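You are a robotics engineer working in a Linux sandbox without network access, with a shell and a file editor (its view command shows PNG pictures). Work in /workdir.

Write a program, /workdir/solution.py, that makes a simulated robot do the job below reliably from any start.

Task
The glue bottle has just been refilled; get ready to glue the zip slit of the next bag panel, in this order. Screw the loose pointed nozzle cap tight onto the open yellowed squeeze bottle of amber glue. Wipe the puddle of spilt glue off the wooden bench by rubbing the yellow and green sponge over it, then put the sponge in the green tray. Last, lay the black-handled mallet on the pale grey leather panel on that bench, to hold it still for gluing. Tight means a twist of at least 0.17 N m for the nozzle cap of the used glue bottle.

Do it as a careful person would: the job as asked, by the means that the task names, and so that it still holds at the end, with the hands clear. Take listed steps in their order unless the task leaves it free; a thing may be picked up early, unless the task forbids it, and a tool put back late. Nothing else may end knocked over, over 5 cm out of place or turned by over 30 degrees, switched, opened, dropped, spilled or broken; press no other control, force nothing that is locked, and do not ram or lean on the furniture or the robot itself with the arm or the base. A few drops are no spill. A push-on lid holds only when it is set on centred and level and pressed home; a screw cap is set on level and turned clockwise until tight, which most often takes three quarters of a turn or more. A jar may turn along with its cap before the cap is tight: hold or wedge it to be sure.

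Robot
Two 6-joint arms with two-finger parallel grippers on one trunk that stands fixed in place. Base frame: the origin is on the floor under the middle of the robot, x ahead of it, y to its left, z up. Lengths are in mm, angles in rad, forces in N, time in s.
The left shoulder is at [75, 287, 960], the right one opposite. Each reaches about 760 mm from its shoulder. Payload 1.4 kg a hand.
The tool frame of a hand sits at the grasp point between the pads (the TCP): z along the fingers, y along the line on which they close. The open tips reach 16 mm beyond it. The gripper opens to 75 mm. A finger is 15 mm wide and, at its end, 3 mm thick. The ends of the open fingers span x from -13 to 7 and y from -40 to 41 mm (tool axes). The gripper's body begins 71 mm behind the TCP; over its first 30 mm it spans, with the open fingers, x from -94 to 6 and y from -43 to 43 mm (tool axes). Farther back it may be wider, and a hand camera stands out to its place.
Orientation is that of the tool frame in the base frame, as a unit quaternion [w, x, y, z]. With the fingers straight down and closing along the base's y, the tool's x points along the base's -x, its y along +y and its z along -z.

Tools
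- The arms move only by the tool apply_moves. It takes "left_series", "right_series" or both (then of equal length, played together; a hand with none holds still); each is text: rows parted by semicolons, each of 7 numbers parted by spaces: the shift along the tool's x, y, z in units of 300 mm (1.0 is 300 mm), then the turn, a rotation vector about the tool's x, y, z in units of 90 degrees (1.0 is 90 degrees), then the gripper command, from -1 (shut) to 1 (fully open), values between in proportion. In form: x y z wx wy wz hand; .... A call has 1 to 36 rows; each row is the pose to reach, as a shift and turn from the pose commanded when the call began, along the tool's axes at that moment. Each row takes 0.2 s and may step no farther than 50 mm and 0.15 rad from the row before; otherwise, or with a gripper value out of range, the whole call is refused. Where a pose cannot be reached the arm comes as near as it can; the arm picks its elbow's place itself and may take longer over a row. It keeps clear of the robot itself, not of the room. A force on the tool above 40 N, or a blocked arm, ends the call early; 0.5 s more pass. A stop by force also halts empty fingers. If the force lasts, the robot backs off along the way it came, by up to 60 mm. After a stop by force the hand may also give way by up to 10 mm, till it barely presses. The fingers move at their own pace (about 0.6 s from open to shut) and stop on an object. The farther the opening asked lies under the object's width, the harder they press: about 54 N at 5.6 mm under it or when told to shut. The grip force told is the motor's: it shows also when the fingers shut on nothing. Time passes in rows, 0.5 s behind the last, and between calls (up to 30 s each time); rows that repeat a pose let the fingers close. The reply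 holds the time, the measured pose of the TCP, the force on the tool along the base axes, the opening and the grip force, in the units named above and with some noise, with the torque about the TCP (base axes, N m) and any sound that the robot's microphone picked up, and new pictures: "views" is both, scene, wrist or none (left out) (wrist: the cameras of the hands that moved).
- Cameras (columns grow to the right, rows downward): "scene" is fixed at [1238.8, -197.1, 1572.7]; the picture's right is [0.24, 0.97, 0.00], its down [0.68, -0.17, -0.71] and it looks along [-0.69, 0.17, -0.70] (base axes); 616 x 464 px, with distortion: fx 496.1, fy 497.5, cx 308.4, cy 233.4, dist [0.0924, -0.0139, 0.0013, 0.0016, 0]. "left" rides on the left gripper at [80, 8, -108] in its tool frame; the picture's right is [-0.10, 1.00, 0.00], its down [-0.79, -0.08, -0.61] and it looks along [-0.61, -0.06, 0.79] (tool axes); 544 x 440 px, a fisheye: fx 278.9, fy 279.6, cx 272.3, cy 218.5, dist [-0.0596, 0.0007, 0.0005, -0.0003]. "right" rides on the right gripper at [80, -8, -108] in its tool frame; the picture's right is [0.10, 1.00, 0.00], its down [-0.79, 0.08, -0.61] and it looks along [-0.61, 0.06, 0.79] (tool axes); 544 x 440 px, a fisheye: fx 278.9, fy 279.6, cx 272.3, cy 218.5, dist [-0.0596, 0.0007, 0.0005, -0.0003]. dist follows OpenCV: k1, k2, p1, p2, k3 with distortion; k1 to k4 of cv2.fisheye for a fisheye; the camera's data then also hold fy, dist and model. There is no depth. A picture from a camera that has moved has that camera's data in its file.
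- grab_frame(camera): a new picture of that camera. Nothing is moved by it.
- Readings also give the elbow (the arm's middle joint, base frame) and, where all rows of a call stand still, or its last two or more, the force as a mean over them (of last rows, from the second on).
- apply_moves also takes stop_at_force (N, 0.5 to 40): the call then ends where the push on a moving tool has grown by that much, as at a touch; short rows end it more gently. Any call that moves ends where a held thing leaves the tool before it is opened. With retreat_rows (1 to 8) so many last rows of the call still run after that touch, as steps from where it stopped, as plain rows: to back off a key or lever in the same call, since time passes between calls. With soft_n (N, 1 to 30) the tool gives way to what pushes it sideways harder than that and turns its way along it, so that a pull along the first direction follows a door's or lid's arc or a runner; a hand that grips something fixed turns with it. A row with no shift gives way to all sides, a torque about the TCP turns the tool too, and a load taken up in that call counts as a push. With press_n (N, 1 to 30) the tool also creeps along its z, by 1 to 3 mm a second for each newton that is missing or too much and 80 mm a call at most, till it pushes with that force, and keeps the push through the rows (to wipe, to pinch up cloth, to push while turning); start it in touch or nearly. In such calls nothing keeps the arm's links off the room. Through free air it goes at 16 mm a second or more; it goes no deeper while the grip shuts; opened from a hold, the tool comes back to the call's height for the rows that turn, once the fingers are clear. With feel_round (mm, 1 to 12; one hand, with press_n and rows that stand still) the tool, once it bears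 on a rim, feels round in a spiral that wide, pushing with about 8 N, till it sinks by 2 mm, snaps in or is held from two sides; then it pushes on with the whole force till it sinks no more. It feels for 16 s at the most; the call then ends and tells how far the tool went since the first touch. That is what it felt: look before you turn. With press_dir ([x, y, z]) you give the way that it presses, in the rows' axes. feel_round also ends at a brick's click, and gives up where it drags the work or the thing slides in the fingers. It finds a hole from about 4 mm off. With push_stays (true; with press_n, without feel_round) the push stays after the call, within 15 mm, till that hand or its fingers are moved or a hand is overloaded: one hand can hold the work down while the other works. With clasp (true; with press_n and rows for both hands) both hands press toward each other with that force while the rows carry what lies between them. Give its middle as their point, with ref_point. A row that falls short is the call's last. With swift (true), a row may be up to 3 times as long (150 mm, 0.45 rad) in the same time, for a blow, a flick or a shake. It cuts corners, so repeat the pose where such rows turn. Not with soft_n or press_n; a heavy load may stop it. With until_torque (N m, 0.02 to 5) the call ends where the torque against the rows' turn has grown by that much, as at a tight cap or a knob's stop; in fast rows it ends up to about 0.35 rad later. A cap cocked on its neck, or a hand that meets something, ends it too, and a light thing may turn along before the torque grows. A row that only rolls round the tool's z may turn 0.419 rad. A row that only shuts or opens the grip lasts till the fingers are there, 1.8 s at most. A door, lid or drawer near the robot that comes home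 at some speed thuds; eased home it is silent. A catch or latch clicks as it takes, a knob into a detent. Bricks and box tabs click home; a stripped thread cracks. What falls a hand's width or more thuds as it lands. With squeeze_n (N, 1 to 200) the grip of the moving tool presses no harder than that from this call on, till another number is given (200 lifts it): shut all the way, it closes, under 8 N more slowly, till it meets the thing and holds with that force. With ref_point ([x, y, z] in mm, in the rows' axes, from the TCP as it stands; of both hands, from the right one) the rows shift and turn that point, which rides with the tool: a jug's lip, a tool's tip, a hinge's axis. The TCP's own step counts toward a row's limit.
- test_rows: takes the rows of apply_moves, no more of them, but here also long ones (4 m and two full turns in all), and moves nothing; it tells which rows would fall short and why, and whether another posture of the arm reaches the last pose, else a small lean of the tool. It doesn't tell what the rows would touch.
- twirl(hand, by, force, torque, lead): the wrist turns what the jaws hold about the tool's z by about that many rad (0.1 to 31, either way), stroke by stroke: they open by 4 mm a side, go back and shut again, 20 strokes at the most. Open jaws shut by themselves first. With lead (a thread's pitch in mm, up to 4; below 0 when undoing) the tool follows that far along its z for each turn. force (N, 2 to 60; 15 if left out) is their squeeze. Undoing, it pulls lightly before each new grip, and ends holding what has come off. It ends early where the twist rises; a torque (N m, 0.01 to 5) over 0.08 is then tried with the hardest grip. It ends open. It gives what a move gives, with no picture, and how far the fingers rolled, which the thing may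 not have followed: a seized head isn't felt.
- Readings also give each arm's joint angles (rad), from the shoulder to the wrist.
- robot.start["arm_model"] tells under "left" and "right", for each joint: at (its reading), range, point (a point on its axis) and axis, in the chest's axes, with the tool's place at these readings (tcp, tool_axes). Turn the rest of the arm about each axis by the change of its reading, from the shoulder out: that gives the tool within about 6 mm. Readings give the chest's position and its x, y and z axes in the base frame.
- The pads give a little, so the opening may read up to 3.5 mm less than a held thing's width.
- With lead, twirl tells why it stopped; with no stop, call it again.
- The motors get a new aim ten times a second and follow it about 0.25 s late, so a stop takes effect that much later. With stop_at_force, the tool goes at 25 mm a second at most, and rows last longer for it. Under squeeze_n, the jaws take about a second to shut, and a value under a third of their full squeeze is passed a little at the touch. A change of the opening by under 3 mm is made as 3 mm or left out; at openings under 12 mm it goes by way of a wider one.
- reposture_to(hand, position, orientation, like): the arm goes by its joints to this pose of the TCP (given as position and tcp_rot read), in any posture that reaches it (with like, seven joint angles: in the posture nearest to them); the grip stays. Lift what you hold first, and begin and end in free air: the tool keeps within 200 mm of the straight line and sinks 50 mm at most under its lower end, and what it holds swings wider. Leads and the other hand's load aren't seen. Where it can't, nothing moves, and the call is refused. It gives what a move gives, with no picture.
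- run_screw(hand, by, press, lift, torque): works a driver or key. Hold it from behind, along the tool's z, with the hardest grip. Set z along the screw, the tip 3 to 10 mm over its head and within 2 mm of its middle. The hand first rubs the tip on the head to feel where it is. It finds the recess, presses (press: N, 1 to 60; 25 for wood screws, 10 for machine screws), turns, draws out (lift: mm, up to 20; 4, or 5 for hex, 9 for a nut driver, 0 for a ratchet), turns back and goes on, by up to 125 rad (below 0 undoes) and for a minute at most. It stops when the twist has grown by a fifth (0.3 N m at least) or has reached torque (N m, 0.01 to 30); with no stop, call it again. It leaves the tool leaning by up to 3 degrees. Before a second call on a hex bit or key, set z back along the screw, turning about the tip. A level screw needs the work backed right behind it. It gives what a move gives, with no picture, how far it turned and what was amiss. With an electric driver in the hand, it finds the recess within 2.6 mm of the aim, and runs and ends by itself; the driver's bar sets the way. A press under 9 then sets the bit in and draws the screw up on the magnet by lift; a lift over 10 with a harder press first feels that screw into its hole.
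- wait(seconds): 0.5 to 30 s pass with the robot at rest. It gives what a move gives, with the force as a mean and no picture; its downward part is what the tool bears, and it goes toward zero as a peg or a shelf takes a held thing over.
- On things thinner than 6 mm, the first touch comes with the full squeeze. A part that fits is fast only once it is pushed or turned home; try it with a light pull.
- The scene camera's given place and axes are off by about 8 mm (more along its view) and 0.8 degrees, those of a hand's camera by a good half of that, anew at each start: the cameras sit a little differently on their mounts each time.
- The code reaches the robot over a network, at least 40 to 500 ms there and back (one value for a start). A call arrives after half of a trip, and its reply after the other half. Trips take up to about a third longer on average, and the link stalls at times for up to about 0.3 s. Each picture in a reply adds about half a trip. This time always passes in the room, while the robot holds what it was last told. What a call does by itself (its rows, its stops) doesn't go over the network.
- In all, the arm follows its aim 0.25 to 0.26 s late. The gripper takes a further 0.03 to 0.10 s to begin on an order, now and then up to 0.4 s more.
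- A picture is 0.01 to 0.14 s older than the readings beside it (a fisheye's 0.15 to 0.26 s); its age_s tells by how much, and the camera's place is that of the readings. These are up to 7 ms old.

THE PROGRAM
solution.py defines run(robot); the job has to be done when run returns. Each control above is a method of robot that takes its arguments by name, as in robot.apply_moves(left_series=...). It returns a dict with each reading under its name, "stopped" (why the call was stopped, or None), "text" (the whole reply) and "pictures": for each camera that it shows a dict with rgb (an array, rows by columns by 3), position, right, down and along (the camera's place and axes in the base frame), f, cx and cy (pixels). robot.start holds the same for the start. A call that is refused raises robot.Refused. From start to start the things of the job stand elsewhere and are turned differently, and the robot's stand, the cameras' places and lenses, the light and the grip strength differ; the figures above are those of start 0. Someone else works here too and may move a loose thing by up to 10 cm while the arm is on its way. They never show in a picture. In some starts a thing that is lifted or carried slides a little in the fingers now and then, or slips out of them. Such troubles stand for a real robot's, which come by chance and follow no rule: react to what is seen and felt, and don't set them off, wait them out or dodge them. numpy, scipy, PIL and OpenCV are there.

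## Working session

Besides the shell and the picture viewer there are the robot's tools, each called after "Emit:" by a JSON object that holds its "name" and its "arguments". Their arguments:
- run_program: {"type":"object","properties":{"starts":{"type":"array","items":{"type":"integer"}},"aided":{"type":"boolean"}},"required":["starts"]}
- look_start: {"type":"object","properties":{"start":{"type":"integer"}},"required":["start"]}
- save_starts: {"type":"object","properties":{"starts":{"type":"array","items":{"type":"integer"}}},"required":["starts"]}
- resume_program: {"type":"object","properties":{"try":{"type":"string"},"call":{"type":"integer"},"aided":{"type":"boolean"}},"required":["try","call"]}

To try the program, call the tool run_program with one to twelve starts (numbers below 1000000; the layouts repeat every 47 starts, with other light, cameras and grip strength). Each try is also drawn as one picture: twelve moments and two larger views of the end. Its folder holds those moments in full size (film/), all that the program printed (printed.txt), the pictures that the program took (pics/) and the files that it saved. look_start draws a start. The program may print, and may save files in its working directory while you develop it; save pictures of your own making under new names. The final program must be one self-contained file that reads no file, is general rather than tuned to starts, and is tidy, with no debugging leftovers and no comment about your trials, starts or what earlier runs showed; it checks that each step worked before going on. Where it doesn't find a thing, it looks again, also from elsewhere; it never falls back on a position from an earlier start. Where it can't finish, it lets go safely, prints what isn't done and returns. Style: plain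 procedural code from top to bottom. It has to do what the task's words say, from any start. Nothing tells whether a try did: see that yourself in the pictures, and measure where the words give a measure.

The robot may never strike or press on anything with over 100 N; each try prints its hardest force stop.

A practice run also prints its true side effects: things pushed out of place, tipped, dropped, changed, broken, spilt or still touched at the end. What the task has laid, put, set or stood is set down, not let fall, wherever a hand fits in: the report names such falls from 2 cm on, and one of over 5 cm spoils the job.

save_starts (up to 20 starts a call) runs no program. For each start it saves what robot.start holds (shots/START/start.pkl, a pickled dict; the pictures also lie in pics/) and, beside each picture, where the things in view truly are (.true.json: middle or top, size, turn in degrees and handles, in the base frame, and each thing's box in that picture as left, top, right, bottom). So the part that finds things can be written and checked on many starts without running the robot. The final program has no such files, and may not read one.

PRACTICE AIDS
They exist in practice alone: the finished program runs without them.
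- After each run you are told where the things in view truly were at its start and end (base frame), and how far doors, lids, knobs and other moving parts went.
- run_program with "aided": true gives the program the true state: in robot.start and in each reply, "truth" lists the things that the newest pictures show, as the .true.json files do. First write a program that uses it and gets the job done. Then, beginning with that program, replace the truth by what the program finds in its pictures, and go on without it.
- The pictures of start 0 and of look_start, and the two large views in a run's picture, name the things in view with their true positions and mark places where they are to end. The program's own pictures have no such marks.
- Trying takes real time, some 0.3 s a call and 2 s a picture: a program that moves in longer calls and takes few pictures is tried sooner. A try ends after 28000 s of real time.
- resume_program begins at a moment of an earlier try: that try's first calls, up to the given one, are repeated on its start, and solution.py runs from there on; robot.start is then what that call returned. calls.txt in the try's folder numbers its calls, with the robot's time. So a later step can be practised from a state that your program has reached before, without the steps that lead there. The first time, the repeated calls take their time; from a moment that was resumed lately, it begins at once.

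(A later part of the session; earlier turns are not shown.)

```bash
cd /workdir; ls; ls src tmp runs; wc -l src/*; cat src/a_core.py
```

```text
pics
runs
shots
solution.py
src
start0
tmp
runs:
004_start0
005_start0
006_start3
006_start38
007_start3
008_start3

src:
a_core.py
b_see.py
dev.py
exp.py

tmp:
base.py
cam.py
kin.py
m.png
mont.py
off.py
sheet.py
sheet0.png
sheet1.png
sheet2.png
sheet3.png
sheet4.png
sheet5.png
sheet6.png
sheet7.png
t1.py
t10.py
t11.py
t12.py
t2.py
t3.py
t4.py
t5.py
t6.py
t7.py
t8.py
t9.py
tr.py
z.png
zoom.py
  481 src/a_core.py
   65 src/b_see.py
   22 src/dev.py
   44 src/exp.py
  612 total
"""Cap the glue bottle, wipe up the spilt glue, and weight the leather panel with the mallet.

The arms' readings are some degrees off, so every picture is first located against the grain of
the bench top. All places below are in that bench map's frame (mm, close to the base frame).
"""
import itertools
from types import SimpleNamespace

import cv2
import numpy as np
from scipy.optimize import least_squares
from scipy.spatial.transform import Rotation

BENCH = 760.0                      # height of the bench top
UP = np.array([0.0, 0.0, 1.0])
FINGERS_DOWN = np.diag([-1.0, 1.0, -1.0])
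JOINTS = [0, 1, 3, 4, 5, 6]        # the six real joints among the seven that are read
OPEN_TIPS = np.array([[7.0, -39.3, 16.0], [7.0, 39.3, 16.0]])   # tool frame, corners facing the camera

CELL = 1.5                         # mm per cell of the bench map
MAP_X, MAP_Y = np.arange(230, 1020, CELL), np.arange(-780, 680, CELL)
MAP_XY = np.stack(np.meshgrid(MAP_X, MAP_Y, indexing="ij"), -1).astype(np.float32)

world = SimpleNamespace(robot=None, read={}, arms={}, scene=None, grain=None, weight=None)


class Trouble(Exception):
    """A step cannot be finished."""


# ---------------------------------------------------------------- geometry and cameras

def turn(vector):
    return Rotation.from_rotvec(vector).as_matrix()


def rotvec(R):
    return Rotation.from_matrix(R).as_rotvec()


def unit(v):
    return np.asarray(v, float) / (np.linalg.norm(v, axis=-1, keepdims=True) + 1e-12)


def heading(angle):
    return np.array([np.cos(angle), np.sin(angle)])


def at(xy, height):
    """The point(s) at that height over the bench."""
    xy = np.asarray(xy)[..., :2]
    return np.concatenate([xy, np.full(xy.shape[:-1] + (1,), BENCH + height, np.float32)], -1)


def hand_axes(yaw, lean=0.0, toward=None):
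    """Fingers down with the hand's body toward yaw, then tips swung out by lean toward a heading."""
    toward = yaw if toward is None else toward
    return turn(lean * np.array([np.sin(toward), -np.cos(toward), 0])) @ turn(yaw * UP) @ FINGERS_DOWN


def to_pixels(view, X):
    """Pixels of points given in the camera's own axes."""
    d = view.dist
    if view.fisheye:
        r = np.hypot(X[..., 0], X[..., 1]) + 1e-6
        t = np.arctan2(r, X[..., 2])
        s = t * t
        k = t * (1 + s * (d[0] + s * (d[1] + s * (d[2] + s * d[3])))) / r
        x, y = X[..., 0] * k, X[..., 1] * k
    else:
        z = np.maximum(X[..., 2], 1.0)
        a, b = np.clip(X[..., 0] / z, -1.5, 1.5), np.clip(X[..., 1] / z, -1.5, 1.5)
        s = np.minimum(a * a + b * b, 1.5)
        k = 1 + s * (d[0] + s * (d[1] + s * d[4]))
        x = a * k + 2 * d[2] * a * b + d[3] * (s + 2 * a * a)
        y = b * k + d[2] * (s + 2 * b * b) + 2 * d[3] * a * b
    return np.stack([view.fx * x + view.cx, view.fy * y + view.cy], -1)


def project(view, X):
    X = np.asarray(X, np.float32)
    return to_pixels(view, (X - view.p.astype(np.float32)) @ view.R.astype(np.float32))


def sample(image, uv, outside=0.0):
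    """The image's values at these pixels, interpolated."""
    flat = np.asarray(uv, np.float32).reshape(-1, 2)
    grid = np.resize(flat, (len(flat) // 1024 + 1, 1024, 2))
    out = cv2.remap(image, grid, None, cv2.INTER_LINEAR, borderMode=cv2.BORDER_CONSTANT, borderValue=(outside,) * 4)
    return out.reshape((-1,) + image.shape[2:])[:len(flat)].reshape(uv.shape[:-1] + image.shape[2:])


def on_bench(rays, p, R):
    """Where rays (camera axes) from a camera at p, R meet the bench top."""
    v = rays @ R.T
    return p[:2] + v[:, :2] * ((BENCH - p[2]) / np.minimum(v[:, 2], -0.02))[:, None]


def rays_to(view, xy):
    return unit((at(xy, 0) - view.p) @ view.R)


def nudged(p, R, x):
    """A pose shifted by x[:3] and turned by x[3:], given as mm at a radius of 200 mm."""
    return p + x[:3], turn(x[3:] / 200) @ R


def pose_gap(p, R, p0, R0):
    return np.r_[p - p0, 200 * rotvec(R @ R0.T)]


def make_view(picture, name):
    """A picture with its lens, its pose as told, and its colours relative to the bench's."""
    u, _, vt = np.linalg.svd(np.array([picture["right"], picture["down"], picture["along"]], float).T)
    view = SimpleNamespace(name=name, rgb=picture["rgb"], p=np.array(picture["position"], float), R=u @ vt,
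                           fx=picture["f"], fy=picture.get("fy", picture["f"]), cx=picture["cx"], cy=picture["cy"],
                           dist=[float(d) for d in picture.get("dist", [0] * 5)],
                           fisheye=picture.get("model") == "fisheye", located=False)
    soft = np.log(cv2.GaussianBlur(view.rgb.astype(np.float32), (0, 0), 0.8) + 6)
    red, yellow, light = soft[..., 0] - soft[..., 1], soft[..., 1] - soft[..., 2], soft[..., 1]
    tan = (red > 0.03) & (red < 0.38) & (yellow > 0.2) & (yellow < 0.75) & (soft[..., 0] > np.log(120))
    if tan.sum() < 500:
        tan = light > np.median(light)
    view.red, view.yellow, view.light = (c - np.median(c[tan]) for c in (red, yellow, light))
    view.wood = (np.abs(view.red) < 0.07) & (np.abs(view.yellow) < 0.1) & (view.light > -0.5)
    return view


# ---------------------------------------------------------------- locating a camera by the bench's grain

def grain_of(view):
    """The bench's grain as this view shows it from above, and how finely it shows each cell."""
    X = at(MAP_XY, 0)
    uv = project(view, X)
    far2 = ((X - view.p.astype(np.float32)) ** 2).sum(-1)
    pixel = far2 / (view.fx * float(view.p[2] - BENCH))
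    wood = cv2.erode(view.wood.astype(np.uint8), np.ones((5, 5), np.uint8)).astype(np.float32)
    seen = ((sample(wood, uv) > 0.9) & (pixel < 6)).astype(np.float32)
    grey = np.log(view.rgb.astype(np.float32).mean(2) + 4)
    grey = sample(cv2.GaussianBlur(grey, (0, 0), 0.6), uv) * seen
    fine, broad = (cv2.GaussianBlur(grey, (0, 0), s) / (cv2.GaussianBlur(seen, (0, 0), s) + 1e-6) for s in (0.9, 4))
    grain = (fine - broad) * seen
    spread = 1.48 * np.median(np.abs(grain[seen > 0])) if seen.any() else 1.0
    return np.clip(grain / (spread + 1e-6), -3, 3), seen / (2 + pixel ** 2)


def match_grain(a, seen_a, b, seen_b, reach, stride=18):
    """Places in map a, and the places within reach cells of them where map b shows the same grain."""
    half = 15
    w = half + reach
    cover = [cv2.blur((s > 0).astype(np.float32), (2 * half + 1,) * 2) for s in (seen_a, seen_b)]
    pairs = []
    for i, j in itertools.product(range(w, a.shape[0] - w, stride), range(w, a.shape[1] - w, stride)):
        if cover[0][i, j] < 0.65 or cover[1][i, j] < 0.55:
            continue
        s = cv2.matchTemplate(b[i - w:i + w + 1, j - w:j + w + 1], a[i - half:i + half + 1, j - half:j + half + 1],
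                              cv2.TM_CCORR_NORMED)
        m, n = np.unravel_index(s.argmax(), s.shape)
        if s[m, n] > 0.28 and min(m, n) > 0 and max(m, n) < 2 * reach:
            peak = [0.5 * (lo - hi) / (lo - 2 * s[m, n] + hi - 1e-9)
                    for lo, hi in ((s[m - 1, n], s[m + 1, n]), (s[m, n - 1], s[m, n + 1]))]
            pairs.append([MAP_XY[i, j], MAP_XY[i, j] + CELL * (np.array([m, n]) + peak - reach)])
    pairs = np.array(pairs, float).reshape(-1, 2, 2)
    return pairs[:, 0], pairs[:, 1]


def fit_to_map(view, reach):
    """Move the view's pose till its grain lies on the map's. Tells whether that succeeded."""
    for k, cells in enumerate((reach, 5, 3)):
        here, there = match_grain(*grain_of(view), world.grain, world.weight, cells, 18 if k == 0 else 13)
        if len(here) < 10:
            return False
        if k == 0:
            _, agree = cv2.findHomography(here, there, cv2.RANSAC, 2.5, maxIters=4000)
            if agree is None or agree.sum() < max(9, 0.2 * len(here)):
                return False
            here, there = here[agree.ravel() > 0], there[agree.ravel() > 0]
        rays = rays_to(view, here)
        fit = least_squares(lambda x: np.r_[(on_bench(rays, *nudged(view.p, view.R, x)) - there).ravel(), 0.02 * x],
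                            np.zeros(6), loss="soft_l1" if k == 0 else "cauchy", f_scale=0.7)
        view.p, view.R = nudged(view.p, view.R, fit.x)
    view.support = int((np.linalg.norm(fit.fun[:-6].reshape(-1, 2), axis=1) < 1.3).sum())
    return view.support >= max(14, 0.5 * len(here))


def locate(view, widely=False):
    """Find the view's true pose from the one it has; widely, also from guesses some degrees away."""
    p, R = view.p, view.R
    guesses = sorted(itertools.product((0, -1, 1), repeat=3), key=np.linalg.norm) if widely else [(0, 0, 0)]
    for guess in guesses:
        view.p, view.R = p, turn(np.radians([3.5, 3.5, 5]) * guess) @ R
        if fit_to_map(view, 26 if widely else 14):
            view.located = True
            return True
    view.p, view.R = p, R
    return False


def add_to_map(view):
    grain, weight = grain_of(view)
    total = world.weight + weight
    world.grain = (world.grain * world.weight + grain * weight) / (total + 1e-9)
    world.weight = total


# ---------------------------------------------------------------- the arms' kinematics

def make_arm(name, start):
    model = start["arm_model"][name]
    C, c = np.array(start["chest axes"]).T, np.array(start["chest position"])
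    u, _, vt = np.linalg.svd(C @ np.array(model["tool_axes"]).T)
    arm = SimpleNamespace(name=name, zero=np.array(model["at"])[JOINTS], limits=np.array(model["range"])[JOINTS],
                          points=np.array(model["point"])[JOINTS] @ C.T + c,
                          axes=unit(np.array(model["axis"])[JOINTS] @ C.T), tcp=C @ model["tcp"] + c, tool=u @ vt,
                          bias=np.zeros(6), grip=1.0)
    arm.aim = read_pose(arm)
    view = make_view(start["pictures"][name], name)
    arm.lens_p, arm.lens_R = arm.aim[1].T @ (view.p - arm.aim[0]), arm.aim[1].T @ view.R
    return arm


def chain(arm, q):
    """The tool's place and axes at these joint angles, and each joint's point and axis."""
    R, t, points, axes = np.eye(3), np.zeros(3), [], []
    for step, point, axis in zip(turn(arm.axes * (q - arm.zero)[:, None]), arm.points, arm.axes):
        points.append(R @ point + t)
        axes.append(R @ axis)
        t, R = t + R @ (point - step @ point), R @ step
    return R @ arm.tcp + t, R @ arm.tool, np.array(points), np.array(axes)


def joints_for(arm, p, R, margin=0.06):
    """True joint angles for a pose, elbow up and clear of the limits, or None."""
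    low, high = (arm.limits + arm.bias[:, None] + [margin, -margin]).T
    low[2] = max(low[2], 0.38)
    bearing = np.arctan2(*(p - arm.points[0])[1::-1])
    q = np.array([bearing * arm.axes[0, 2], 0.7, 1.3, 0.7, 1.57, 0.0])
    for _ in range(50):
        p0, R0, points, axes = chain(arm, q)
        gap = pose_gap(p, R, p0, R0)
        if np.linalg.norm(gap) < 0.05:
            return q
        J = np.vstack([np.cross(axes, p0 - points).T, 200 * axes.T])
        step = np.linalg.solve(J.T @ J + 20 * np.eye(6), J.T @ gap)
        q, before = np.clip(q + step * min(1, 0.5 / np.abs(step).max()), low, high), q
        if np.abs(q - before).max() < 2e-5:
            break
    return None


def read_joints(arm):
    return np.array(world.read[arm.name + "_joint angles"])[JOINTS]


def read_pose(arm):
    w, x, y, z = world.read[arm.name + "_tcp_rot"]
    return np.array(world.read[arm.name + "_position"]), Rotation.from_quat([x, y, z, w]).as_matrix()


def tool_pose(arm):
    """Where the tool truly is: the reading, corrected by the joints' known bias."""
    q = read_joints(arm)
    p, R = chain(arm, q + arm.bias)[:2]
    return read_pose(arm)[0] + p - chain(arm, q)[0], R


def camera_pose(arm, p, R):
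    return p + R @ arm.lens_p, R @ arm.lens_R


def opening(arm):
    return world.read[arm.name + "_opening"]


# ---------------------------------------------------------------- moving

def note(reply):
    world.read.update({key: value for key, value in reply.items() if key != "pictures"})
    return reply


def play(arm, poses, grip=None, **options):
    """Send poses (as the arm reads them) as rows, in as many calls as it takes. Gives why it stopped."""
    arm.grip = arm.grip if grip is None else grip
    for first in range(0, len(poses), 36):
        p0, R0 = arm.aim
        rows = [np.r_[R0.T @ (p - p0) / 300, rotvec(R0.T @ R) / (np.pi / 2), arm.grip]
                for p, R in poses[first:first + 36]]
        text = "; ".join(" ".join(f"{v:.5f}" for v in row) for row in rows)
        stopped = note(world.robot.apply_moves(**{arm.name + "_series": text}, **options))["stopped"]
        arm.aim = read_pose(arm) if stopped or "press_n" in options else poses[first:first + 36][-1]
        if stopped:
            return stopped
    return None


def between(start, end, step):
    """Poses along the straight line from one pose to another, without the first."""
    shift, twist = end[0] - start[0], rotvec(end[1] @ start[1].T)
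    n = int(max(np.linalg.norm(shift) / step, np.linalg.norm(twist) / min(0.13, step / 150))) + 1
    return [(start[0] + shift * k / n, turn(twist * k / n) @ start[1]) for k in range(1, n + 1)]


def need_joints(arm, p, R):
    q = joints_for(arm, p, R, 0.02)
    if q is None:
        raise Trouble(f"the {arm.name} hand cannot reach {np.round(p)}")
    return q - arm.bias


def glide(arm, points, R=None, step=30, **options):
    """Move the tool along straight lines through one or more points, turning to R on the first."""
    R = tool_pose(arm)[1] if R is None else R
    poses = [arm.aim]
    for p in np.atleast_2d(points):
        poses += between(poses[-1], chain(arm, need_joints(arm, p, R))[:2], step)
    return play(arm, poses[1:] + poses[-1:], **options)


def swing(arm, p, R, pace=1.0, **options):
    """Move the tool to a pose by turning all joints evenly; for long ways through free air."""
    q0, q1 = read_joints(arm), need_joints(arm, p, R)
    path = [chain(arm, q0 + (q1 - q0) * s)[:2] for s in np.linspace(0, 1, 9)]
    longest = max(max(np.linalg.norm(b[0] - a[0]) / 40, np.linalg.norm(rotvec(b[1] @ a[1].T)) / 0.12)
                  for a, b in zip(path, path[1:]))
    n = int(8 * longest / pace) + 1
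    poses = [arm.aim]
    for k in range(1, n + 1):
        poses += between(poses[-1], chain(arm, q0 + (q1 - q0) * k / n)[:2], 48)
    return play(arm, poses[1:] + poses[-1:], **options)


def settle(arm, p, R, within=0.8):
    """Come to rest at a pose in free air: a dying wiggle of every joint works off its friction."""
    wiggle = np.array([0.010, -0.016, 0.012, 0.016, 0.012, 0.012])
    for _ in range(4):
        q = need_joints(arm, p, R)
        poses = between(arm.aim, chain(arm, q)[:2], 30)
        poses += [chain(arm, q + wiggle * a)[:2] for a in (1, 1, -0.8, -0.8, 0.6, 0.6, -0.4, -0.4, 0.2, 0.2, 0, 0)]
        stopped = play(arm, poses)
        if stopped:
            return stopped
        gap = pose_gap(p, R, *tool_pose(arm))
        arm.aim = read_pose(arm)
        if np.linalg.norm(gap[:2]) < within and abs(gap[2]) < 3 * within and np.linalg.norm(gap[3:]) < 2.5 * within:
            break
    return None


def set_grip(arm, width, squeeze=200):
    """Open or shut the fingers to a width in mm (0 shuts them on whatever is there)."""
    return play(arm, [arm.aim] * 4, 2 * width / 75 - 1, squeeze_n=squeeze)


# ---------------------------------------------------------------- looking

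def snap(arm):
    """A picture from the hand's camera, posed by the arm's readings."""
    view = make_view(world.robot.grab_frame(camera=arm.name)["pictures"][arm.name], arm.name)
    view.q = read_joints(arm)
    view.p, view.R = camera_pose(arm, *tool_pose(arm))
    return view


def learn_bias(arm, view):
    """Change the joints' bias, as little as will do, so that the readings agree with a located view."""
    shift = read_pose(arm)[0] - chain(arm, read_joints(arm))[0]

    def gaps(x):
        p, R = chain(arm, view.q + arm.bias + x / 200)[:2]
        return np.r_[pose_gap(view.p, view.R, *camera_pose(arm, p + shift, R)), 0.08 * x]

    arm.bias = arm.bias + least_squares(gaps, np.zeros(6)).x / 200


def look(arm):
    """A located picture from the hand's camera; it also brings the arm's bias up to date."""
    view = snap(arm)
    if locate(view):
        learn_bias(arm, view)
    return view


def look_from_scene():
    view = make_view(world.robot.grab_frame(camera="scene")["pictures"]["scene"], "scene")
    view.p, view.R, view.located = world.scene.p, world.scene.R, True
    return view


def fingertip(red, guess):
    """The pixel of the dark fingertip that points up the picture near a guess, or None."""
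    u0, v0 = int(guess[0]) - 32, int(guess[1]) - 30
    patch = cv2.resize(red[v0:v0 + 76, u0:u0 + 65], None, fx=4, fy=4, interpolation=cv2.INTER_CUBIC)
    dark = patch < np.mean(np.percentile(patch, [5, 80]))
    n, labels, stats, _ = cv2.connectedComponentsWithStats(dark.astype(np.uint8))
    if n < 2:
        return None
    rows, columns = np.nonzero(labels == 1 + stats[1:, cv2.CC_STAT_AREA].argmax())
    top = rows.min()
    if top < 8 or not 30 < (rows == top + 40).sum() < 70:
        return None
    return np.array([u0 + (columns[rows < top + 12].mean() + 0.5) / 4 - 0.5, v0 + top / 4 - 0.5])


def find_camera_mount(arm, views):
    """Place the hand's camera on the tool by where it sees its own open fingertips."""
    def tips_from(lens_p):
        return to_pixels(views[0], (OPEN_TIPS - lens_p) @ arm.lens_R)

    reds = [view.rgb[..., 0].astype(np.float32) for view in views]
    tips = []
    for guess in tips_from(arm.lens_p):
        found = [tip for tip in (fingertip(red, guess) for red in reds + [np.max(reds, 0)]) if tip is not None]
        if not found:
            raise Trouble(f"the {arm.name} camera does not show its fingertips")
        tips.append(np.median(found, 0))
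    arm.lens_p = least_squares(lambda p: (tips_from(p) - tips).ravel(), arm.lens_p).x


def adjust_survey(views):
    """Refine the poses of all survey pictures and the arms' biases together, then redraw the map."""
    grains = [grain_of(view) for view in views]
    links = []
    for i, j in itertools.combinations(range(len(views)), 2):
        here, there = match_grain(*grains[i], *grains[j], 4, 24)
        if len(here) > 5:
            links.append((i, j, rays_to(views[i], here), rays_to(views[j], there)))
    arms = list(world.arms.values())

    def gaps(x):
        x = x.reshape(-1, 6)
        poses = [nudged(view.p, view.R, d) for view, d in zip(views, x)]
        scale = np.mean([(view.p[2] - BENCH) / (p[2] - BENCH) for view, (p, _) in zip(views, poses)])
        out = [scale * (on_bench(a, *poses[i]) - on_bench(b, *poses[j])).ravel() for i, j, a, b in links]
        out = [np.sign(e) * np.sqrt(np.log1p((e / 0.5) ** 2)) for e in out] + [0.1 * x[0]]
        for arm, bias in zip(arms, x[-2:]):
            out.append(bias / 8)
            out += [1.5 * pose_gap(*pose, *camera_pose(arm, *chain(arm, view.q + bias / 200)[:2]))
                    for view, pose in zip(views, poses) if view.name == arm.name]
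        return np.concatenate(out)

    start = np.r_[np.zeros(6 * len(views)), 200 * arms[0].bias, 200 * arms[1].bias]
    x = least_squares(gaps, start, ftol=1e-5, max_nfev=25).x.reshape(-1, 6)
    for arm, bias in zip(arms, x[-2:]):
        arm.bias = bias / 200
    world.weight = np.zeros_like(world.weight)
    for view, d in zip(views, x):
        view.p, view.R = nudged(view.p, view.R, d)
        add_to_map(view)


def survey():
    """Look over the bench with all three cameras, map its grain and calibrate both arms."""
    start = world.robot.start
    note(start)
    world.arms = {name: make_arm(name, start) for name in ("left", "right")}
    world.scene = make_view(start["pictures"]["scene"], "scene")
    world.grain, world.weight = grain_of(world.scene)
    lookouts = {"left": [(400, 80, -25, 12), (500, 220, 10, 28), (380, 380, 0, 10)],
                "right": [(400, -100, 25, 12), (520, -220, -10, 30), (400, -440, -5, 12)]}
    waiting = []
    for arm in world.arms.values():
        views = []
        for x, y, yaw, lean in lookouts[arm.name]:
            swing(arm, at([x, y], 235), hand_axes(np.radians(yaw), np.radians(lean)), grip=1.0)
            views.append(snap(arm))
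        find_camera_mount(arm, views)
        waiting += views
    done = [world.scene]
    for widely in (False, True, False, True):
        for view in [view for view in waiting if not view.located]:
            arm = world.arms[view.name]
            view.p, view.R = camera_pose(arm, *chain(arm, view.q + arm.bias)[:2])
            if locate(view) or (widely and locate(view, True)):
                learn_bias(arm, view)
                add_to_map(view)
                done.append(view)
    if {view.name for view in done} != {"scene", "left", "right"}:
        raise Trouble("the hand cameras could not be located over the bench")
    adjust_survey(done)
    return done
```

```bash
cd /workdir; cat src/b_see.py src/dev.py src/exp.py; cat tmp/off.py tmp/tr.py tmp/kin.py
```

```text
# ---------------------------------------------------------------- finding the things

# Outlines of the turned things, as (height, long radius, short radius).
BOTTLE = np.array([(0, 27, 23.3), (5.5, 31.8, 27.6), (84.5, 32, 28.1), (89.5, 28.5, 24.8), (101, 15.3, 14.5),
                   (102.5, 12.5, 12.5), (118, 11.8, 11.8)])
CAP = np.array([(0, 15.8, 15.8), (15, 15.5, 15.5), (15.5, 6, 6), (23, 5.5, 5.5), (67, 2, 2)], float)


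def contour(view, shape, foot, frame):
    """Points on the silhouette of a turned thing, their pixels, and the normals there."""
    eye = (view.p - foot) @ frame
    heights = np.union1d(shape[:, 0], np.arange(0, shape[-1, 0], 2.0))
    a, b = (np.interp(heights, shape[:, 0], shape[:, k]) for k in (1, 2))
    angle = np.arange(0, 2 * np.pi, 0.04)
    X = np.stack([np.outer(a, np.cos(angle)), np.outer(b, np.sin(angle)), np.outer(heights, angle ** 0)], -1)
    tangent = (np.roll(X, -1, 1) - np.roll(X, 1, 1)).reshape(-1, 3)
    X = X.reshape(-1, 3)
    slope = ((X[:, :2] - eye[:2]) / (X[:, 2:] - eye[2] + 1e-6)).astype(np.float32)
    rise = (heights - eye[2]).astype(np.float32)
    keep = np.hypot((eye[0] + slope[:, :1] * rise) / a, (eye[1] + slope[:, 1:] * rise) / b).min(1) > 0.999
    X, tangent = X[keep] @ frame.T + foot, tangent[keep] @ frame.T
    uv = project(view, X)
    normal = unit((project(view, X + tangent) - project(view, X - tangent))[:, ::-1] * [1, -1])
    first = np.unique(np.round(uv / 2).astype(int), axis=0, return_index=True)[1]
    return X[first], uv[first], normal[first]


def edge_table(view, uv, normal, offsets):
    """How clearly the colour changes across each of these points, at each offset along its normal."""
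    if not hasattr(view, "colour"):
        log = np.log(view.rgb.astype(np.float32) + 12)
        view.colour = cv2.GaussianBlur(np.dstack([log[..., 1], 2 * (log[..., 0] - log[..., 1]),
                                                  2 * (log[..., 1] - log[..., 2])]), (0, 0), 0.7)
    spots = uv[:, None] + normal[:, None] * offsets[:, None]
    across, along = normal[:, None], normal[:, None, ::-1] * [1, -1]
    change = sum(sample(view.colour, spots + across + s * along) - sample(view.colour, spots - across + s * along)
                 for s in (-1, 0, 1)) / 3
    strength = np.linalg.norm(change, axis=-1)
    return strength / (0.06 + cv2.dilate(strength.astype(np.float32), np.ones((1, 25), np.uint8)))


def fit_round(views, shape, foot, reach, frame=np.eye(3), ways=np.eye(3)[:2], usable=None):
    """Shift a round thing along the given ways till its silhouettes lie on edges. Gives its foot and the fit, 0 to 1."""
    foot, offsets = np.array(foot, float), np.arange(-30, 30.01, 0.25)
    for span in (reach, min(reach, 2.0)):
        steps = np.linspace(-span, span, 33 if len(ways) < 3 else 17)
        shifts = np.array(list(itertools.product(steps, repeat=len(ways)))) @ ways
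        total, count = 0, 0
        for view in views:
            X, uv, normal = contour(view, shape, foot, frame)
            keep = sample(np.ones(view.wood.shape, np.float32), uv) > 0.99
            if usable:
                keep &= usable(view, X, uv)
            X, uv, normal = X[keep], uv[keep], normal[keep]
            if len(X):
                rate = np.stack([((project(view, X + e) - uv) * normal).sum(1) for e in np.eye(3)])
                index = np.clip(np.round((shifts @ rate - offsets[0]) / 0.25), 0, len(offsets) - 1).astype(int)
                total = total + edge_table(view, uv, normal, offsets)[np.arange(len(X)), index].sum(1)
                count += len(X)
        if count < 20:
            return foot, 0.0
        foot = foot + shifts[total.argmax()]
    return foot, total.max() / count


# ---- dev
import pickle, time as _t
np.set_printoptions(precision=2,suppress=True,linewidth=170)
CALLS=[]; VIEWS=[]
class Spy:
    def __init__(s,r): s.r=r; s.start=r.start; s.Refused=r.Refused
    def __getattr__(s,n):
        f=getattr(s.r,n)
        def g(**k):
            o=f(**k); CALLS.append((n,k,o)); return o
        return g
_mv=make_view
def make_view(p,n):
    v=_mv(p,n); v.call=len(CALLS); v.told=(v.p,v.R); VIEWS.append(v); return v
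def dump():
    keep=('name','rgb','p','R','fx','fy','cx','cy','dist','fisheye','located','q','call','support','told')
    pickle.dump(dict(start=world.robot.start,calls=CALLS,views=[{k:getattr(v,k) for k in keep if hasattr(v,k)} for v in VIEWS],arms=world.arms),open('log.pkl','wb'))
def thing(name):
    return [t for t in world.robot.start['truth'] if t['name'].startswith(name) and 'centre' in t][0]
def deg(R,R0=None): return np.degrees(rotvec(R@(FINGERS_DOWN if R0 is None else R0).T))
def st(arm,tag=''):
    p,R=tool_pose(arm); r=world.read; n=arm.name
    print(len(CALLS),tag,p-[0,0,760],np.degrees(np.arcsin(R[:2,2])),'yaw %.0f'%np.degrees(np.arctan2(-R[1,0],-R[0,0])),'open',r[n+'_opening'],r[n+'_gripper_force'],'F',r[n+'_wrist_force'],'T',r[n+'_torque'],r['stopped'])
def extra(): print('   >>',[l for l in CALLS[-1][2]['text'].split('\n') if not l.startswith(('left_','right_','chest','time_s'))])
def run(robot):
    world.robot=Spy(robot)
    try:
        V=survey()
        arm=world.arms['right']; left=world.arms['left']
        bt=thing('used'); F=turn(np.radians(bt['yaw'])*UP)
        vs=[]
        for yaw in (40,-40):
            swing(arm,at(bt['centre'],165),hand_axes(np.radians(yaw))); vs.append(look(arm))
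        bot,s=fit_round(vs,BOTTLE,at(bt['centre'],0),16,F); bot,s=fit_round(vs,BOTTLE,bot,3,F); print('bottle',bot,s)
        cap=at(thing('nozzle')['centre'],0); R=hand_axes(np.radians(-20))
        swing(arm,at(cap,165),R); glide(arm,at(cap,90),R); v=look(arm)
        cap,s=fit_round([v],CAP,cap,16); print('cap',cap,s)
        glide(arm,at(cap,40),R); settle(arm,at(cap,40),R); v=look(arm); cap,s=fit_round([v],CAP,cap,4); print('cap',cap,s)
        set_grip(arm,48); settle(arm,at(cap,32),R,0.5); st(arm,'settled')
        glide(arm,at(cap,17),R,step=5); st(arm,'down')
        set_grip(arm,0,20); st(arm,'shut')
        v=look(arm); p,Rr=tool_pose(arm); c2,s=fit_round([v],CAP,cap,4); held=(c2-p)@Rr; print('cap',c2,s,held)
        glide(arm,at(cap,170),R); st(arm,'lifted')
        R=hand_axes(np.radians(70))
        swing(arm,at(bot,170),R); v=look(arm); p,Rr=tool_pose(arm)
        c3,s=fit_round([v],CAP,p+Rr@held,4,Rr@FINGERS_DOWN); print('held',(c3-p)@Rr,s)
        b2,s=fit_round([v],BOTTLE,bot,4,F); print('bottle',b2,s)
        tgt=at(bot,118+10)-R@held
        settle(arm,tgt,R,0.5); look(arm); settle(arm,tgt,R,0.4); st(arm,'over'); print(tgt)
        for k in range(8):
            tgt=tgt-[0,0,3]; glide(arm,tgt,R,step=3); st(arm,'step')
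            if world.read['right_wrist_force'][2]>6: break
        look(arm); look_from_scene()
        play(arm,[arm.aim]*8,press_n=10); st(arm,'press'); extra()
        for stroke in range(3):
            for k in range(3):
                p0,R0=arm.aim
                play(arm,between(arm.aim,(p0,R0@turn([0,0,np.radians(50)])),15),press_n=10,until_torque=0.25); st(arm,'turn'); extra()
                if world.read['stopped']: break
            look(arm)
            if world.read['stopped']: break
            set_grip(arm,45); p,_=tool_pose(arm); glide(arm,np.r_[bot[:2],p[2]],R); st(arm,'back'); set_grip(arm,0,40); st(arm,'shut')
        set_grip(arm,60); glide(arm,at(bot,200)); look(arm); look_from_scene()
    finally: dump()
import pickle,sys,glob,numpy as np,cv2
np.set_printoptions(precision=2,suppress=True,linewidth=170)
for f in sorted(glob.glob('/workdir/src/[a-c]_*.py')): exec(compile(open(f).read(),f,'exec'))
def loadlog(d):
    L=pickle.load(open(f'/workdir/runs/{d}/log.pkl','rb')); V=[]
    for v in L['views']:
        pic=dict(rgb=v['rgb'],position=v['p'],right=v['R'][:,0],down=v['R'][:,1],along=v['R'][:,2],f=v['fx'],fy=v['fy'],cx=v['cx'],cy=v['cy'],dist=v['dist'],model='fisheye' if v['fisheye'] else 'radial')
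        w=make_view(pic,v['name'])
        for k in v:
            if k!='rgb': setattr(w,k,v[k])
        V.append(w)
    L['V']=V; L['by']={v.call:v for v in V if v.call>0}; L['scene']=[v for v in V if v.name=='scene'][0]
    return L
def ring(xy,r,h,n=60):
    a=np.linspace(0,2*np.pi,n); return at(np.asarray(xy)+r*np.c_[np.cos(a),np.sin(a)],h)
def crop(v,X,half,size=450,curves=(),gain=1):
    c=project(v,np.array(X,float)); s=size/(2*half)
    M=np.array([[s,0,size/2-s*c[0]],[0,s,size/2-s*c[1]]],np.float32)
    im=cv2.warpAffine(v.rgb[:,:,::-1].copy(),M,(size,size),flags=cv2.INTER_CUBIC)
    if gain!=1: im=np.clip((im.astype(np.float32)-np.median(im,(0,1)))*gain+128,0,255).astype(np.uint8)
    for cu in curves:
        for u in project(v,cu)@M[:,:2].T+M[:,2]: cv2.circle(im,(int(u[0]*8),int(u[1]*8)),8,(255,0,0),-1,cv2.LINE_AA,3)
    cv2.putText(im,f'{v.name} {v.call}',(4,14),0,0.5,(0,0,255),1)
    return im
def grid(ims,n,f='/workdir/tmp/m.png'):
    ims=list(ims)
    while len(ims)%n: ims.append(ims[0]*0)
    cv2.imwrite(f,np.vstack([np.hstack(ims[i:i+n]) for i in range(0,len(ims),n)]))
def truth(L,name):
    return [t for t in L['start']['truth'] if t['name'].startswith(name) and 'centre' in t][0]
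import pickle,sys
L=pickle.load(open(f'/workdir/runs/{sys.argv[1]}/log.pkl','rb'))
last=None
for i,(n,k,o) in enumerate(L['calls']):
    t=[(x['name'][:6],x.get('centre'),x.get('yaw'),x.get('tilt'),x.get('foot_top_z'),{a:b for a,b in x.items() if a not in('name','centre','yaw','tilt','foot_top_z','size','box','corners','top_z','own_corners')}) for x in o.get('truth',[]) if x['name'].startswith(tuple(sys.argv[2].split(',')))]
    if t and t!=last and n=='grab_frame': print(i+1,t); last=t
import numpy as np,pickle,json
from scipy.spatial.transform import Rotation as Rot
def load(i): return pickle.load(open(f'/workdir/shots/{i}/start.pkl','rb'))
def truth(i,c='scene'): return json.load(open(f'/workdir/shots/{i}/pics/000_{c}.true.json'))['things']
J=[0,1,3,4,5,6]
def model(s,h):
    m=s['arm_model'][h]; C=np.array(s['chest axes']).T; c=np.array(s['chest position'])
    ax=np.array(m['axis'])[J]; ax/=np.linalg.norm(ax,axis=1)[:,None]
    return dict(at=np.array(m['at'])[J],rng=np.array(m['range'])[J],pt=np.array(m['point'])[J]@C.T+c,ax=ax@C.T,tcp=C@np.array(m['tcp'])+c,R=C@np.array(m['tool_axes']).T)
def fk(m,q,full=False):
    R=np.eye(3);t=np.zeros(3);P=[];A=[]
    for i in range(6):
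        P.append(R@m['pt'][i]+t);A.append(R@m['ax'][i])
        Ri=Rot.from_rotvec(m['ax'][i]*(q[i]-m['at'][i])).as_matrix()
        t=t+R@(m['pt'][i]-Ri@m['pt'][i]);R=R@Ri
    if full: return R@m['tcp']+t,R@m['R'],np.array(P),np.array(A)
    return R@m['tcp']+t,R@m['R']
def ik(m,p,R,q0,margin=0.03):
    q=np.array(q0,float)
    for it in range(60):
        pp,RR,P,A=fk(m,q,True)
        e=np.r_[p-pp,200*Rot.from_matrix(R@RR.T).as_rotvec()]
        if np.linalg.norm(e)<0.2: break
        Jm=np.vstack([np.cross(A,pp-P).T,200*A.T])
        dq=np.linalg.solve(Jm.T@Jm+25*np.eye(6),Jm.T@e)
        dq*=min(1,0.4/np.abs(dq).max())
        q=np.clip(q+dq,m['rng'][:,0]+margin,m['rng'][:,1]-margin)
    return q,np.linalg.norm(e)
```

View /workdir/start0/pics/000_scene.png

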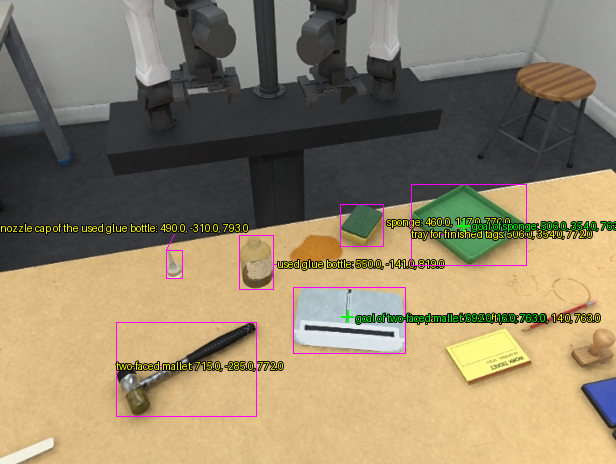

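```bash
cd /workdir; ls runs/008_start3 runs/008_start3/film; cat runs/008_start3/printed.txt | cut -c1-260; cat shots/3/pics/000_scene.true.json | head -c 5000
```

```text
runs/008_start3:
calls.txt
film
film.png
log.pkl
pics
printed.txt
solution.py

runs/008_start3/film:
00_0s.png
01_15s.png
02_32s.png
03_52s.png
04_66s.png
05_81s.png
06_95s.png
07_106s.png
08_116s.png
09_145s.png
10_164s.png
11_170s.png
bottle [ 405.75 -234.88  760.  ] 0.6562419
cap [ 444.  -358.5  760. ] 0.73925227
cap [ 444.25 -358.5   760.  ] 0.7509365
28 settled [ 445.84 -358.69   32.09] [ 0.3  -0.46] yaw -20 open 47.9 0.1 F [-1.1, 0.7, -0.1] T [0.02, -0.05, 0.0] None
29 down [ 446.9  -358.21   23.41] [ 0.89 -0.04] yaw -20 open 47.9 0.1 F [0.9, 0.2, 2.0] T [0.0, 0.03, -0.08] None
30 shut [ 446.61 -358.02   22.18] [0.66 0.29] yaw -20 open 30.5 16.5 F [-1.1, 0.9, 1.0] T [0.01, 0.0, 0.0] None
cap [ 445.12 -356.75  760.  ] 0.7427436 [ 1.99  0.17 22.27]
32 lifted [ 442.88 -357.55  163.45] [-0.75  0.52] yaw -20 open 30.5 16.3 F [1.9, 0.6, -1.4] T [0.03, -0.04, -0.04] None
held [ 1.68  0.42 22.28] 0.7418817
bottle [ 405.12 -234.5   760.  ] 0.6737593
43 over [ 407.28 -233.04  151.24] [0.12 0.06] yaw 70 open 30.5 16.7 F [0.7, 0.0, 0.1] T [-0.02, -0.02, 0.03] None
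[ 406.59 -233.07  910.27]
44 step [ 407.51 -233.33  149.14] [0.16 0.31] yaw 70 open 30.5 16.5 F [1.2, 1.7, 1.6] T [-0.04, 0.03, 0.0] None
45 step [ 407.54 -233.22  147.04] [0.22 0.32] yaw 70 open 30.5 16.5 F [1.0, 1.6, 0.9] T [-0.08, 0.02, -0.02] None
46 step [ 407.67 -233.31  144.75] [0.38 0.37] yaw 70 open 30.5 15.9 F [0.6, 0.7, 0.4] T [-0.03, 0.0, -0.02] None
47 step [ 407.2  -233.1   142.65] [0.44 0.39] yaw 70 open 30.5 16.6 F [-0.1, 1.2, 1.3] T [-0.08, 0.01, -0.03] None
48 step [ 407.92 -232.79  140.26] [0.6  0.44] yaw 70 open 30.5 16.4 F [-3.4, -0.6, 1.3] T [-0.04, 0.02, 0.05] None
49 step [ 408.06 -233.18  137.75] [0.55 0.42] yaw 70 open 30.5 16.8 F [-1.2, 0.3, 1.7] T [-0.05, 0.06, -0.02] None
50 step [ 407.5  -232.87  133.94] [0.55 0.42] yaw 70 open 30.5 16.7 F [-1.1, 0.4, 1.7] T [-0.08, 0.0, -0.01] None
51 step [ 407.71 -233.07  133.64] [0.55 0.42] yaw 70 open 30.5 16.4 F [1.8, 0.3, 3.9] T [0.08, 0.06, 0.01] None
54 press [ 408.64 -233.52  133.16] [1.15 0.08] yaw 70 open 30.5 16.2 F [4.7, 1.6, 11.4] T [0.18, 0.18, 0.03] None
   >> ["right joints allow a turn about the tool's z of: [3.142, -1.047]"]
55 turn [ 409.48 -235.02  131.9 ] [ 2.71 -0.21] yaw 21 open 30.8 16.3 F [-2.0, -0.1, 11.3] T [-0.13, 0.09, 0.08] None
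   >> ["right joints allow a turn about the tool's z of: [2.269, -1.92]"]
56 turn [ 409.93 -235.73  131.36] [ 2.34 -0.5 ] yaw -29 open 30.5 16.4 F [3.6, -1.1, 12.8] T [-0.24, 0.06, 0.1] None
   >> ["right joints allow a turn about the tool's z of: [1.396, -2.793]"]
57 turn [ 408.88 -235.75  130.23] [ 2.22 -0.12] yaw -80 open 30.8 16.6 F [1.6, -2.1, 12.3] T [-0.05, 0.22, 0.07] None
   >> ["right joints allow a turn about the tool's z of: [0.524, -3.665]"]
60 back [ 409.93 -235.35  115.36] [ 0.66 -0.51] yaw 69 open 45.1 1.7 F [4.6, 0.5, 12.2] T [0.19, 0.08, -0.09] None
61 shut [ 406.41 -236.77  118.32] [ 0.3  -1.27] yaw 70 open 30.5 37.8 F [0.8, -0.3, 12.2] T [0.16, 0.13, 0.02] None
62 turn [ 400.36 -236.36  118.38] [-0.44 -1.08] yaw 21 open 30.2 37.0 F [0.9, 0.6, 13.0] T [-0.05, 0.01, 0.13] None
   >> ["right joints allow a turn about the tool's z of: [2.269, -1.92]"]
63 turn [ 400.94 -235.45  118.37] [-0.62 -0.35] yaw -29 open 30.2 37.2 F [5.1, 0.2, 12.9] T [-0.22, 0.11, 0.16] None
   >> ["right joints allow a turn about the tool's z of: [1.396, -2.793]"]
64 turn [ 402.46 -230.96  117.69] [-0.34  0.39] yaw -79 open 30.2 36.7 F [1.4, -0.8, 11.9] T [-0.25, 0.18, 0.11] None
   >> ["right joints allow a turn about the tool's z of: [0.524, -3.665]"]
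67 back [ 401.24 -241.86  117.09] [-0.66 -1.97] yaw 68 open 45.1 0.1 F [2.0, 1.2, 12.5] T [0.09, -0.18, -0.05] None
68 shut [ 399.62 -243.79  119.78] [-0.77 -2.6 ] yaw 68 open 30.2 33.8 F [-2.8, 0.1, 11.8] T [0.12, -0.03, -0.01] None
69 turn [ 395.14 -241.37  119.67] [-1.94 -1.85] yaw 20 open 30.2 33.7 F [-2.1, 0.2, 11.7] T [0.05, -0.05, 0.14] None
   >> ["right joints allow a turn about the tool's z of: [2.269, -1.92]"]
70 turn [ 395.7  -235.39  119.33] [-1.8   0.21] yaw -30 open 30.2 33.1 F [-4.4, -1.0, 10.7] T [-0.06, -0.07, 0.13] None
   >> ["right joints allow a turn about the tool's z of: [1.396, -2.793]"]
71 turn [ 401.75 -228.54  119.11] [-0.67  1.75] yaw -80 open 30.2 33.6 F [1.2, 0.5, 12.2] T [-0.15, -0.04, 0.07] None
   >> ["right joints allow a turn about the tool's z of: [0.524, -3.665]"]
74 back [ 403.36 -246.84  117.45] [ 0.03 -3.48] yaw 68 open 45.1 0.1 F [0.7, 0.5, 12.3] T [0.14, -0.11, -0.07] None
75 shut [ 400.48 -248.49  118.4 ] [-0.64 -4.03] yaw 68 open 30.2 36.2 F [-0.2, 0.5, 12.7] T [0.1, 0.21, -0.08] None
{"time_s": 0.0, "things": [{"name": "used glue bottle", "centre": [403.0, -237.0, 819.0], "size": [65.0, 56.0, 118.0], "yaw": 91.0, "tilt": 0, "foot_top_z": [760.0, 878.0], "box": [241, 220, 269, 265]}, {"name": "sponge", "centre": [451.0, 107.0, 776.0], "corners": [[502.0, 125.0, 763.0], [415.0, 147.0, 777.0], [400.0, 89.0, 763.0], [487.0, 67.0, 763.0]], "top_z": 792.0, "box": [338, 182, 375, 213]}, {"name": "tray for finished tags", "top": [515.0, 328.0, 763.0], "size": [164.0, 164.0], "yaw": 165.0}, {"name": "two-faced mallet", "centre": [691.0, -289.0, 772.0], "size": [85.0, 250.0, 32.0], "yaw": 128.0, "tilt": 2, "foot_top_z": [753.0, 792.0], "box": [267, 312, 390, 354]}, {"name": "top panel of the left pile", "centre": [650.0, -36.0, 763.0],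 "corners": [[735.0, 40.0, 762.0], [614.0, 81.0, 764.0], [550.0, -107.0, 763.0], [671.0, -148.0, 763.0]], "top_z": 765.0, "own_corners": [[611.0, 78.0, 764.0], [549.0, -103.0, 762.0], [674.0, -146.0, 763.0], [736.0, 36.0, 762.0]], "lies_open": 1.0, "box": [334, 231, 430, 295]}, {"name": "nozzle cap of the used glue bottle", "centre": [440.0, -360.0, 793.0], "size": [32.0, 31.0, 67.0], "yaw": -90.0, "tilt": 0, "foot_top_z": [760.0, 827.0], "box": [220, 275, 236, 299]}, {"name": "tray for finished tags", "centre": [515.0, 328.0, 772.0], "size": [180.0, 180.0, 25.0], "yaw": 165.0, "tilt": 0, "foot_top_z": [760.0, 785.0], "box": [376, 148, 460, 201]}]}
```

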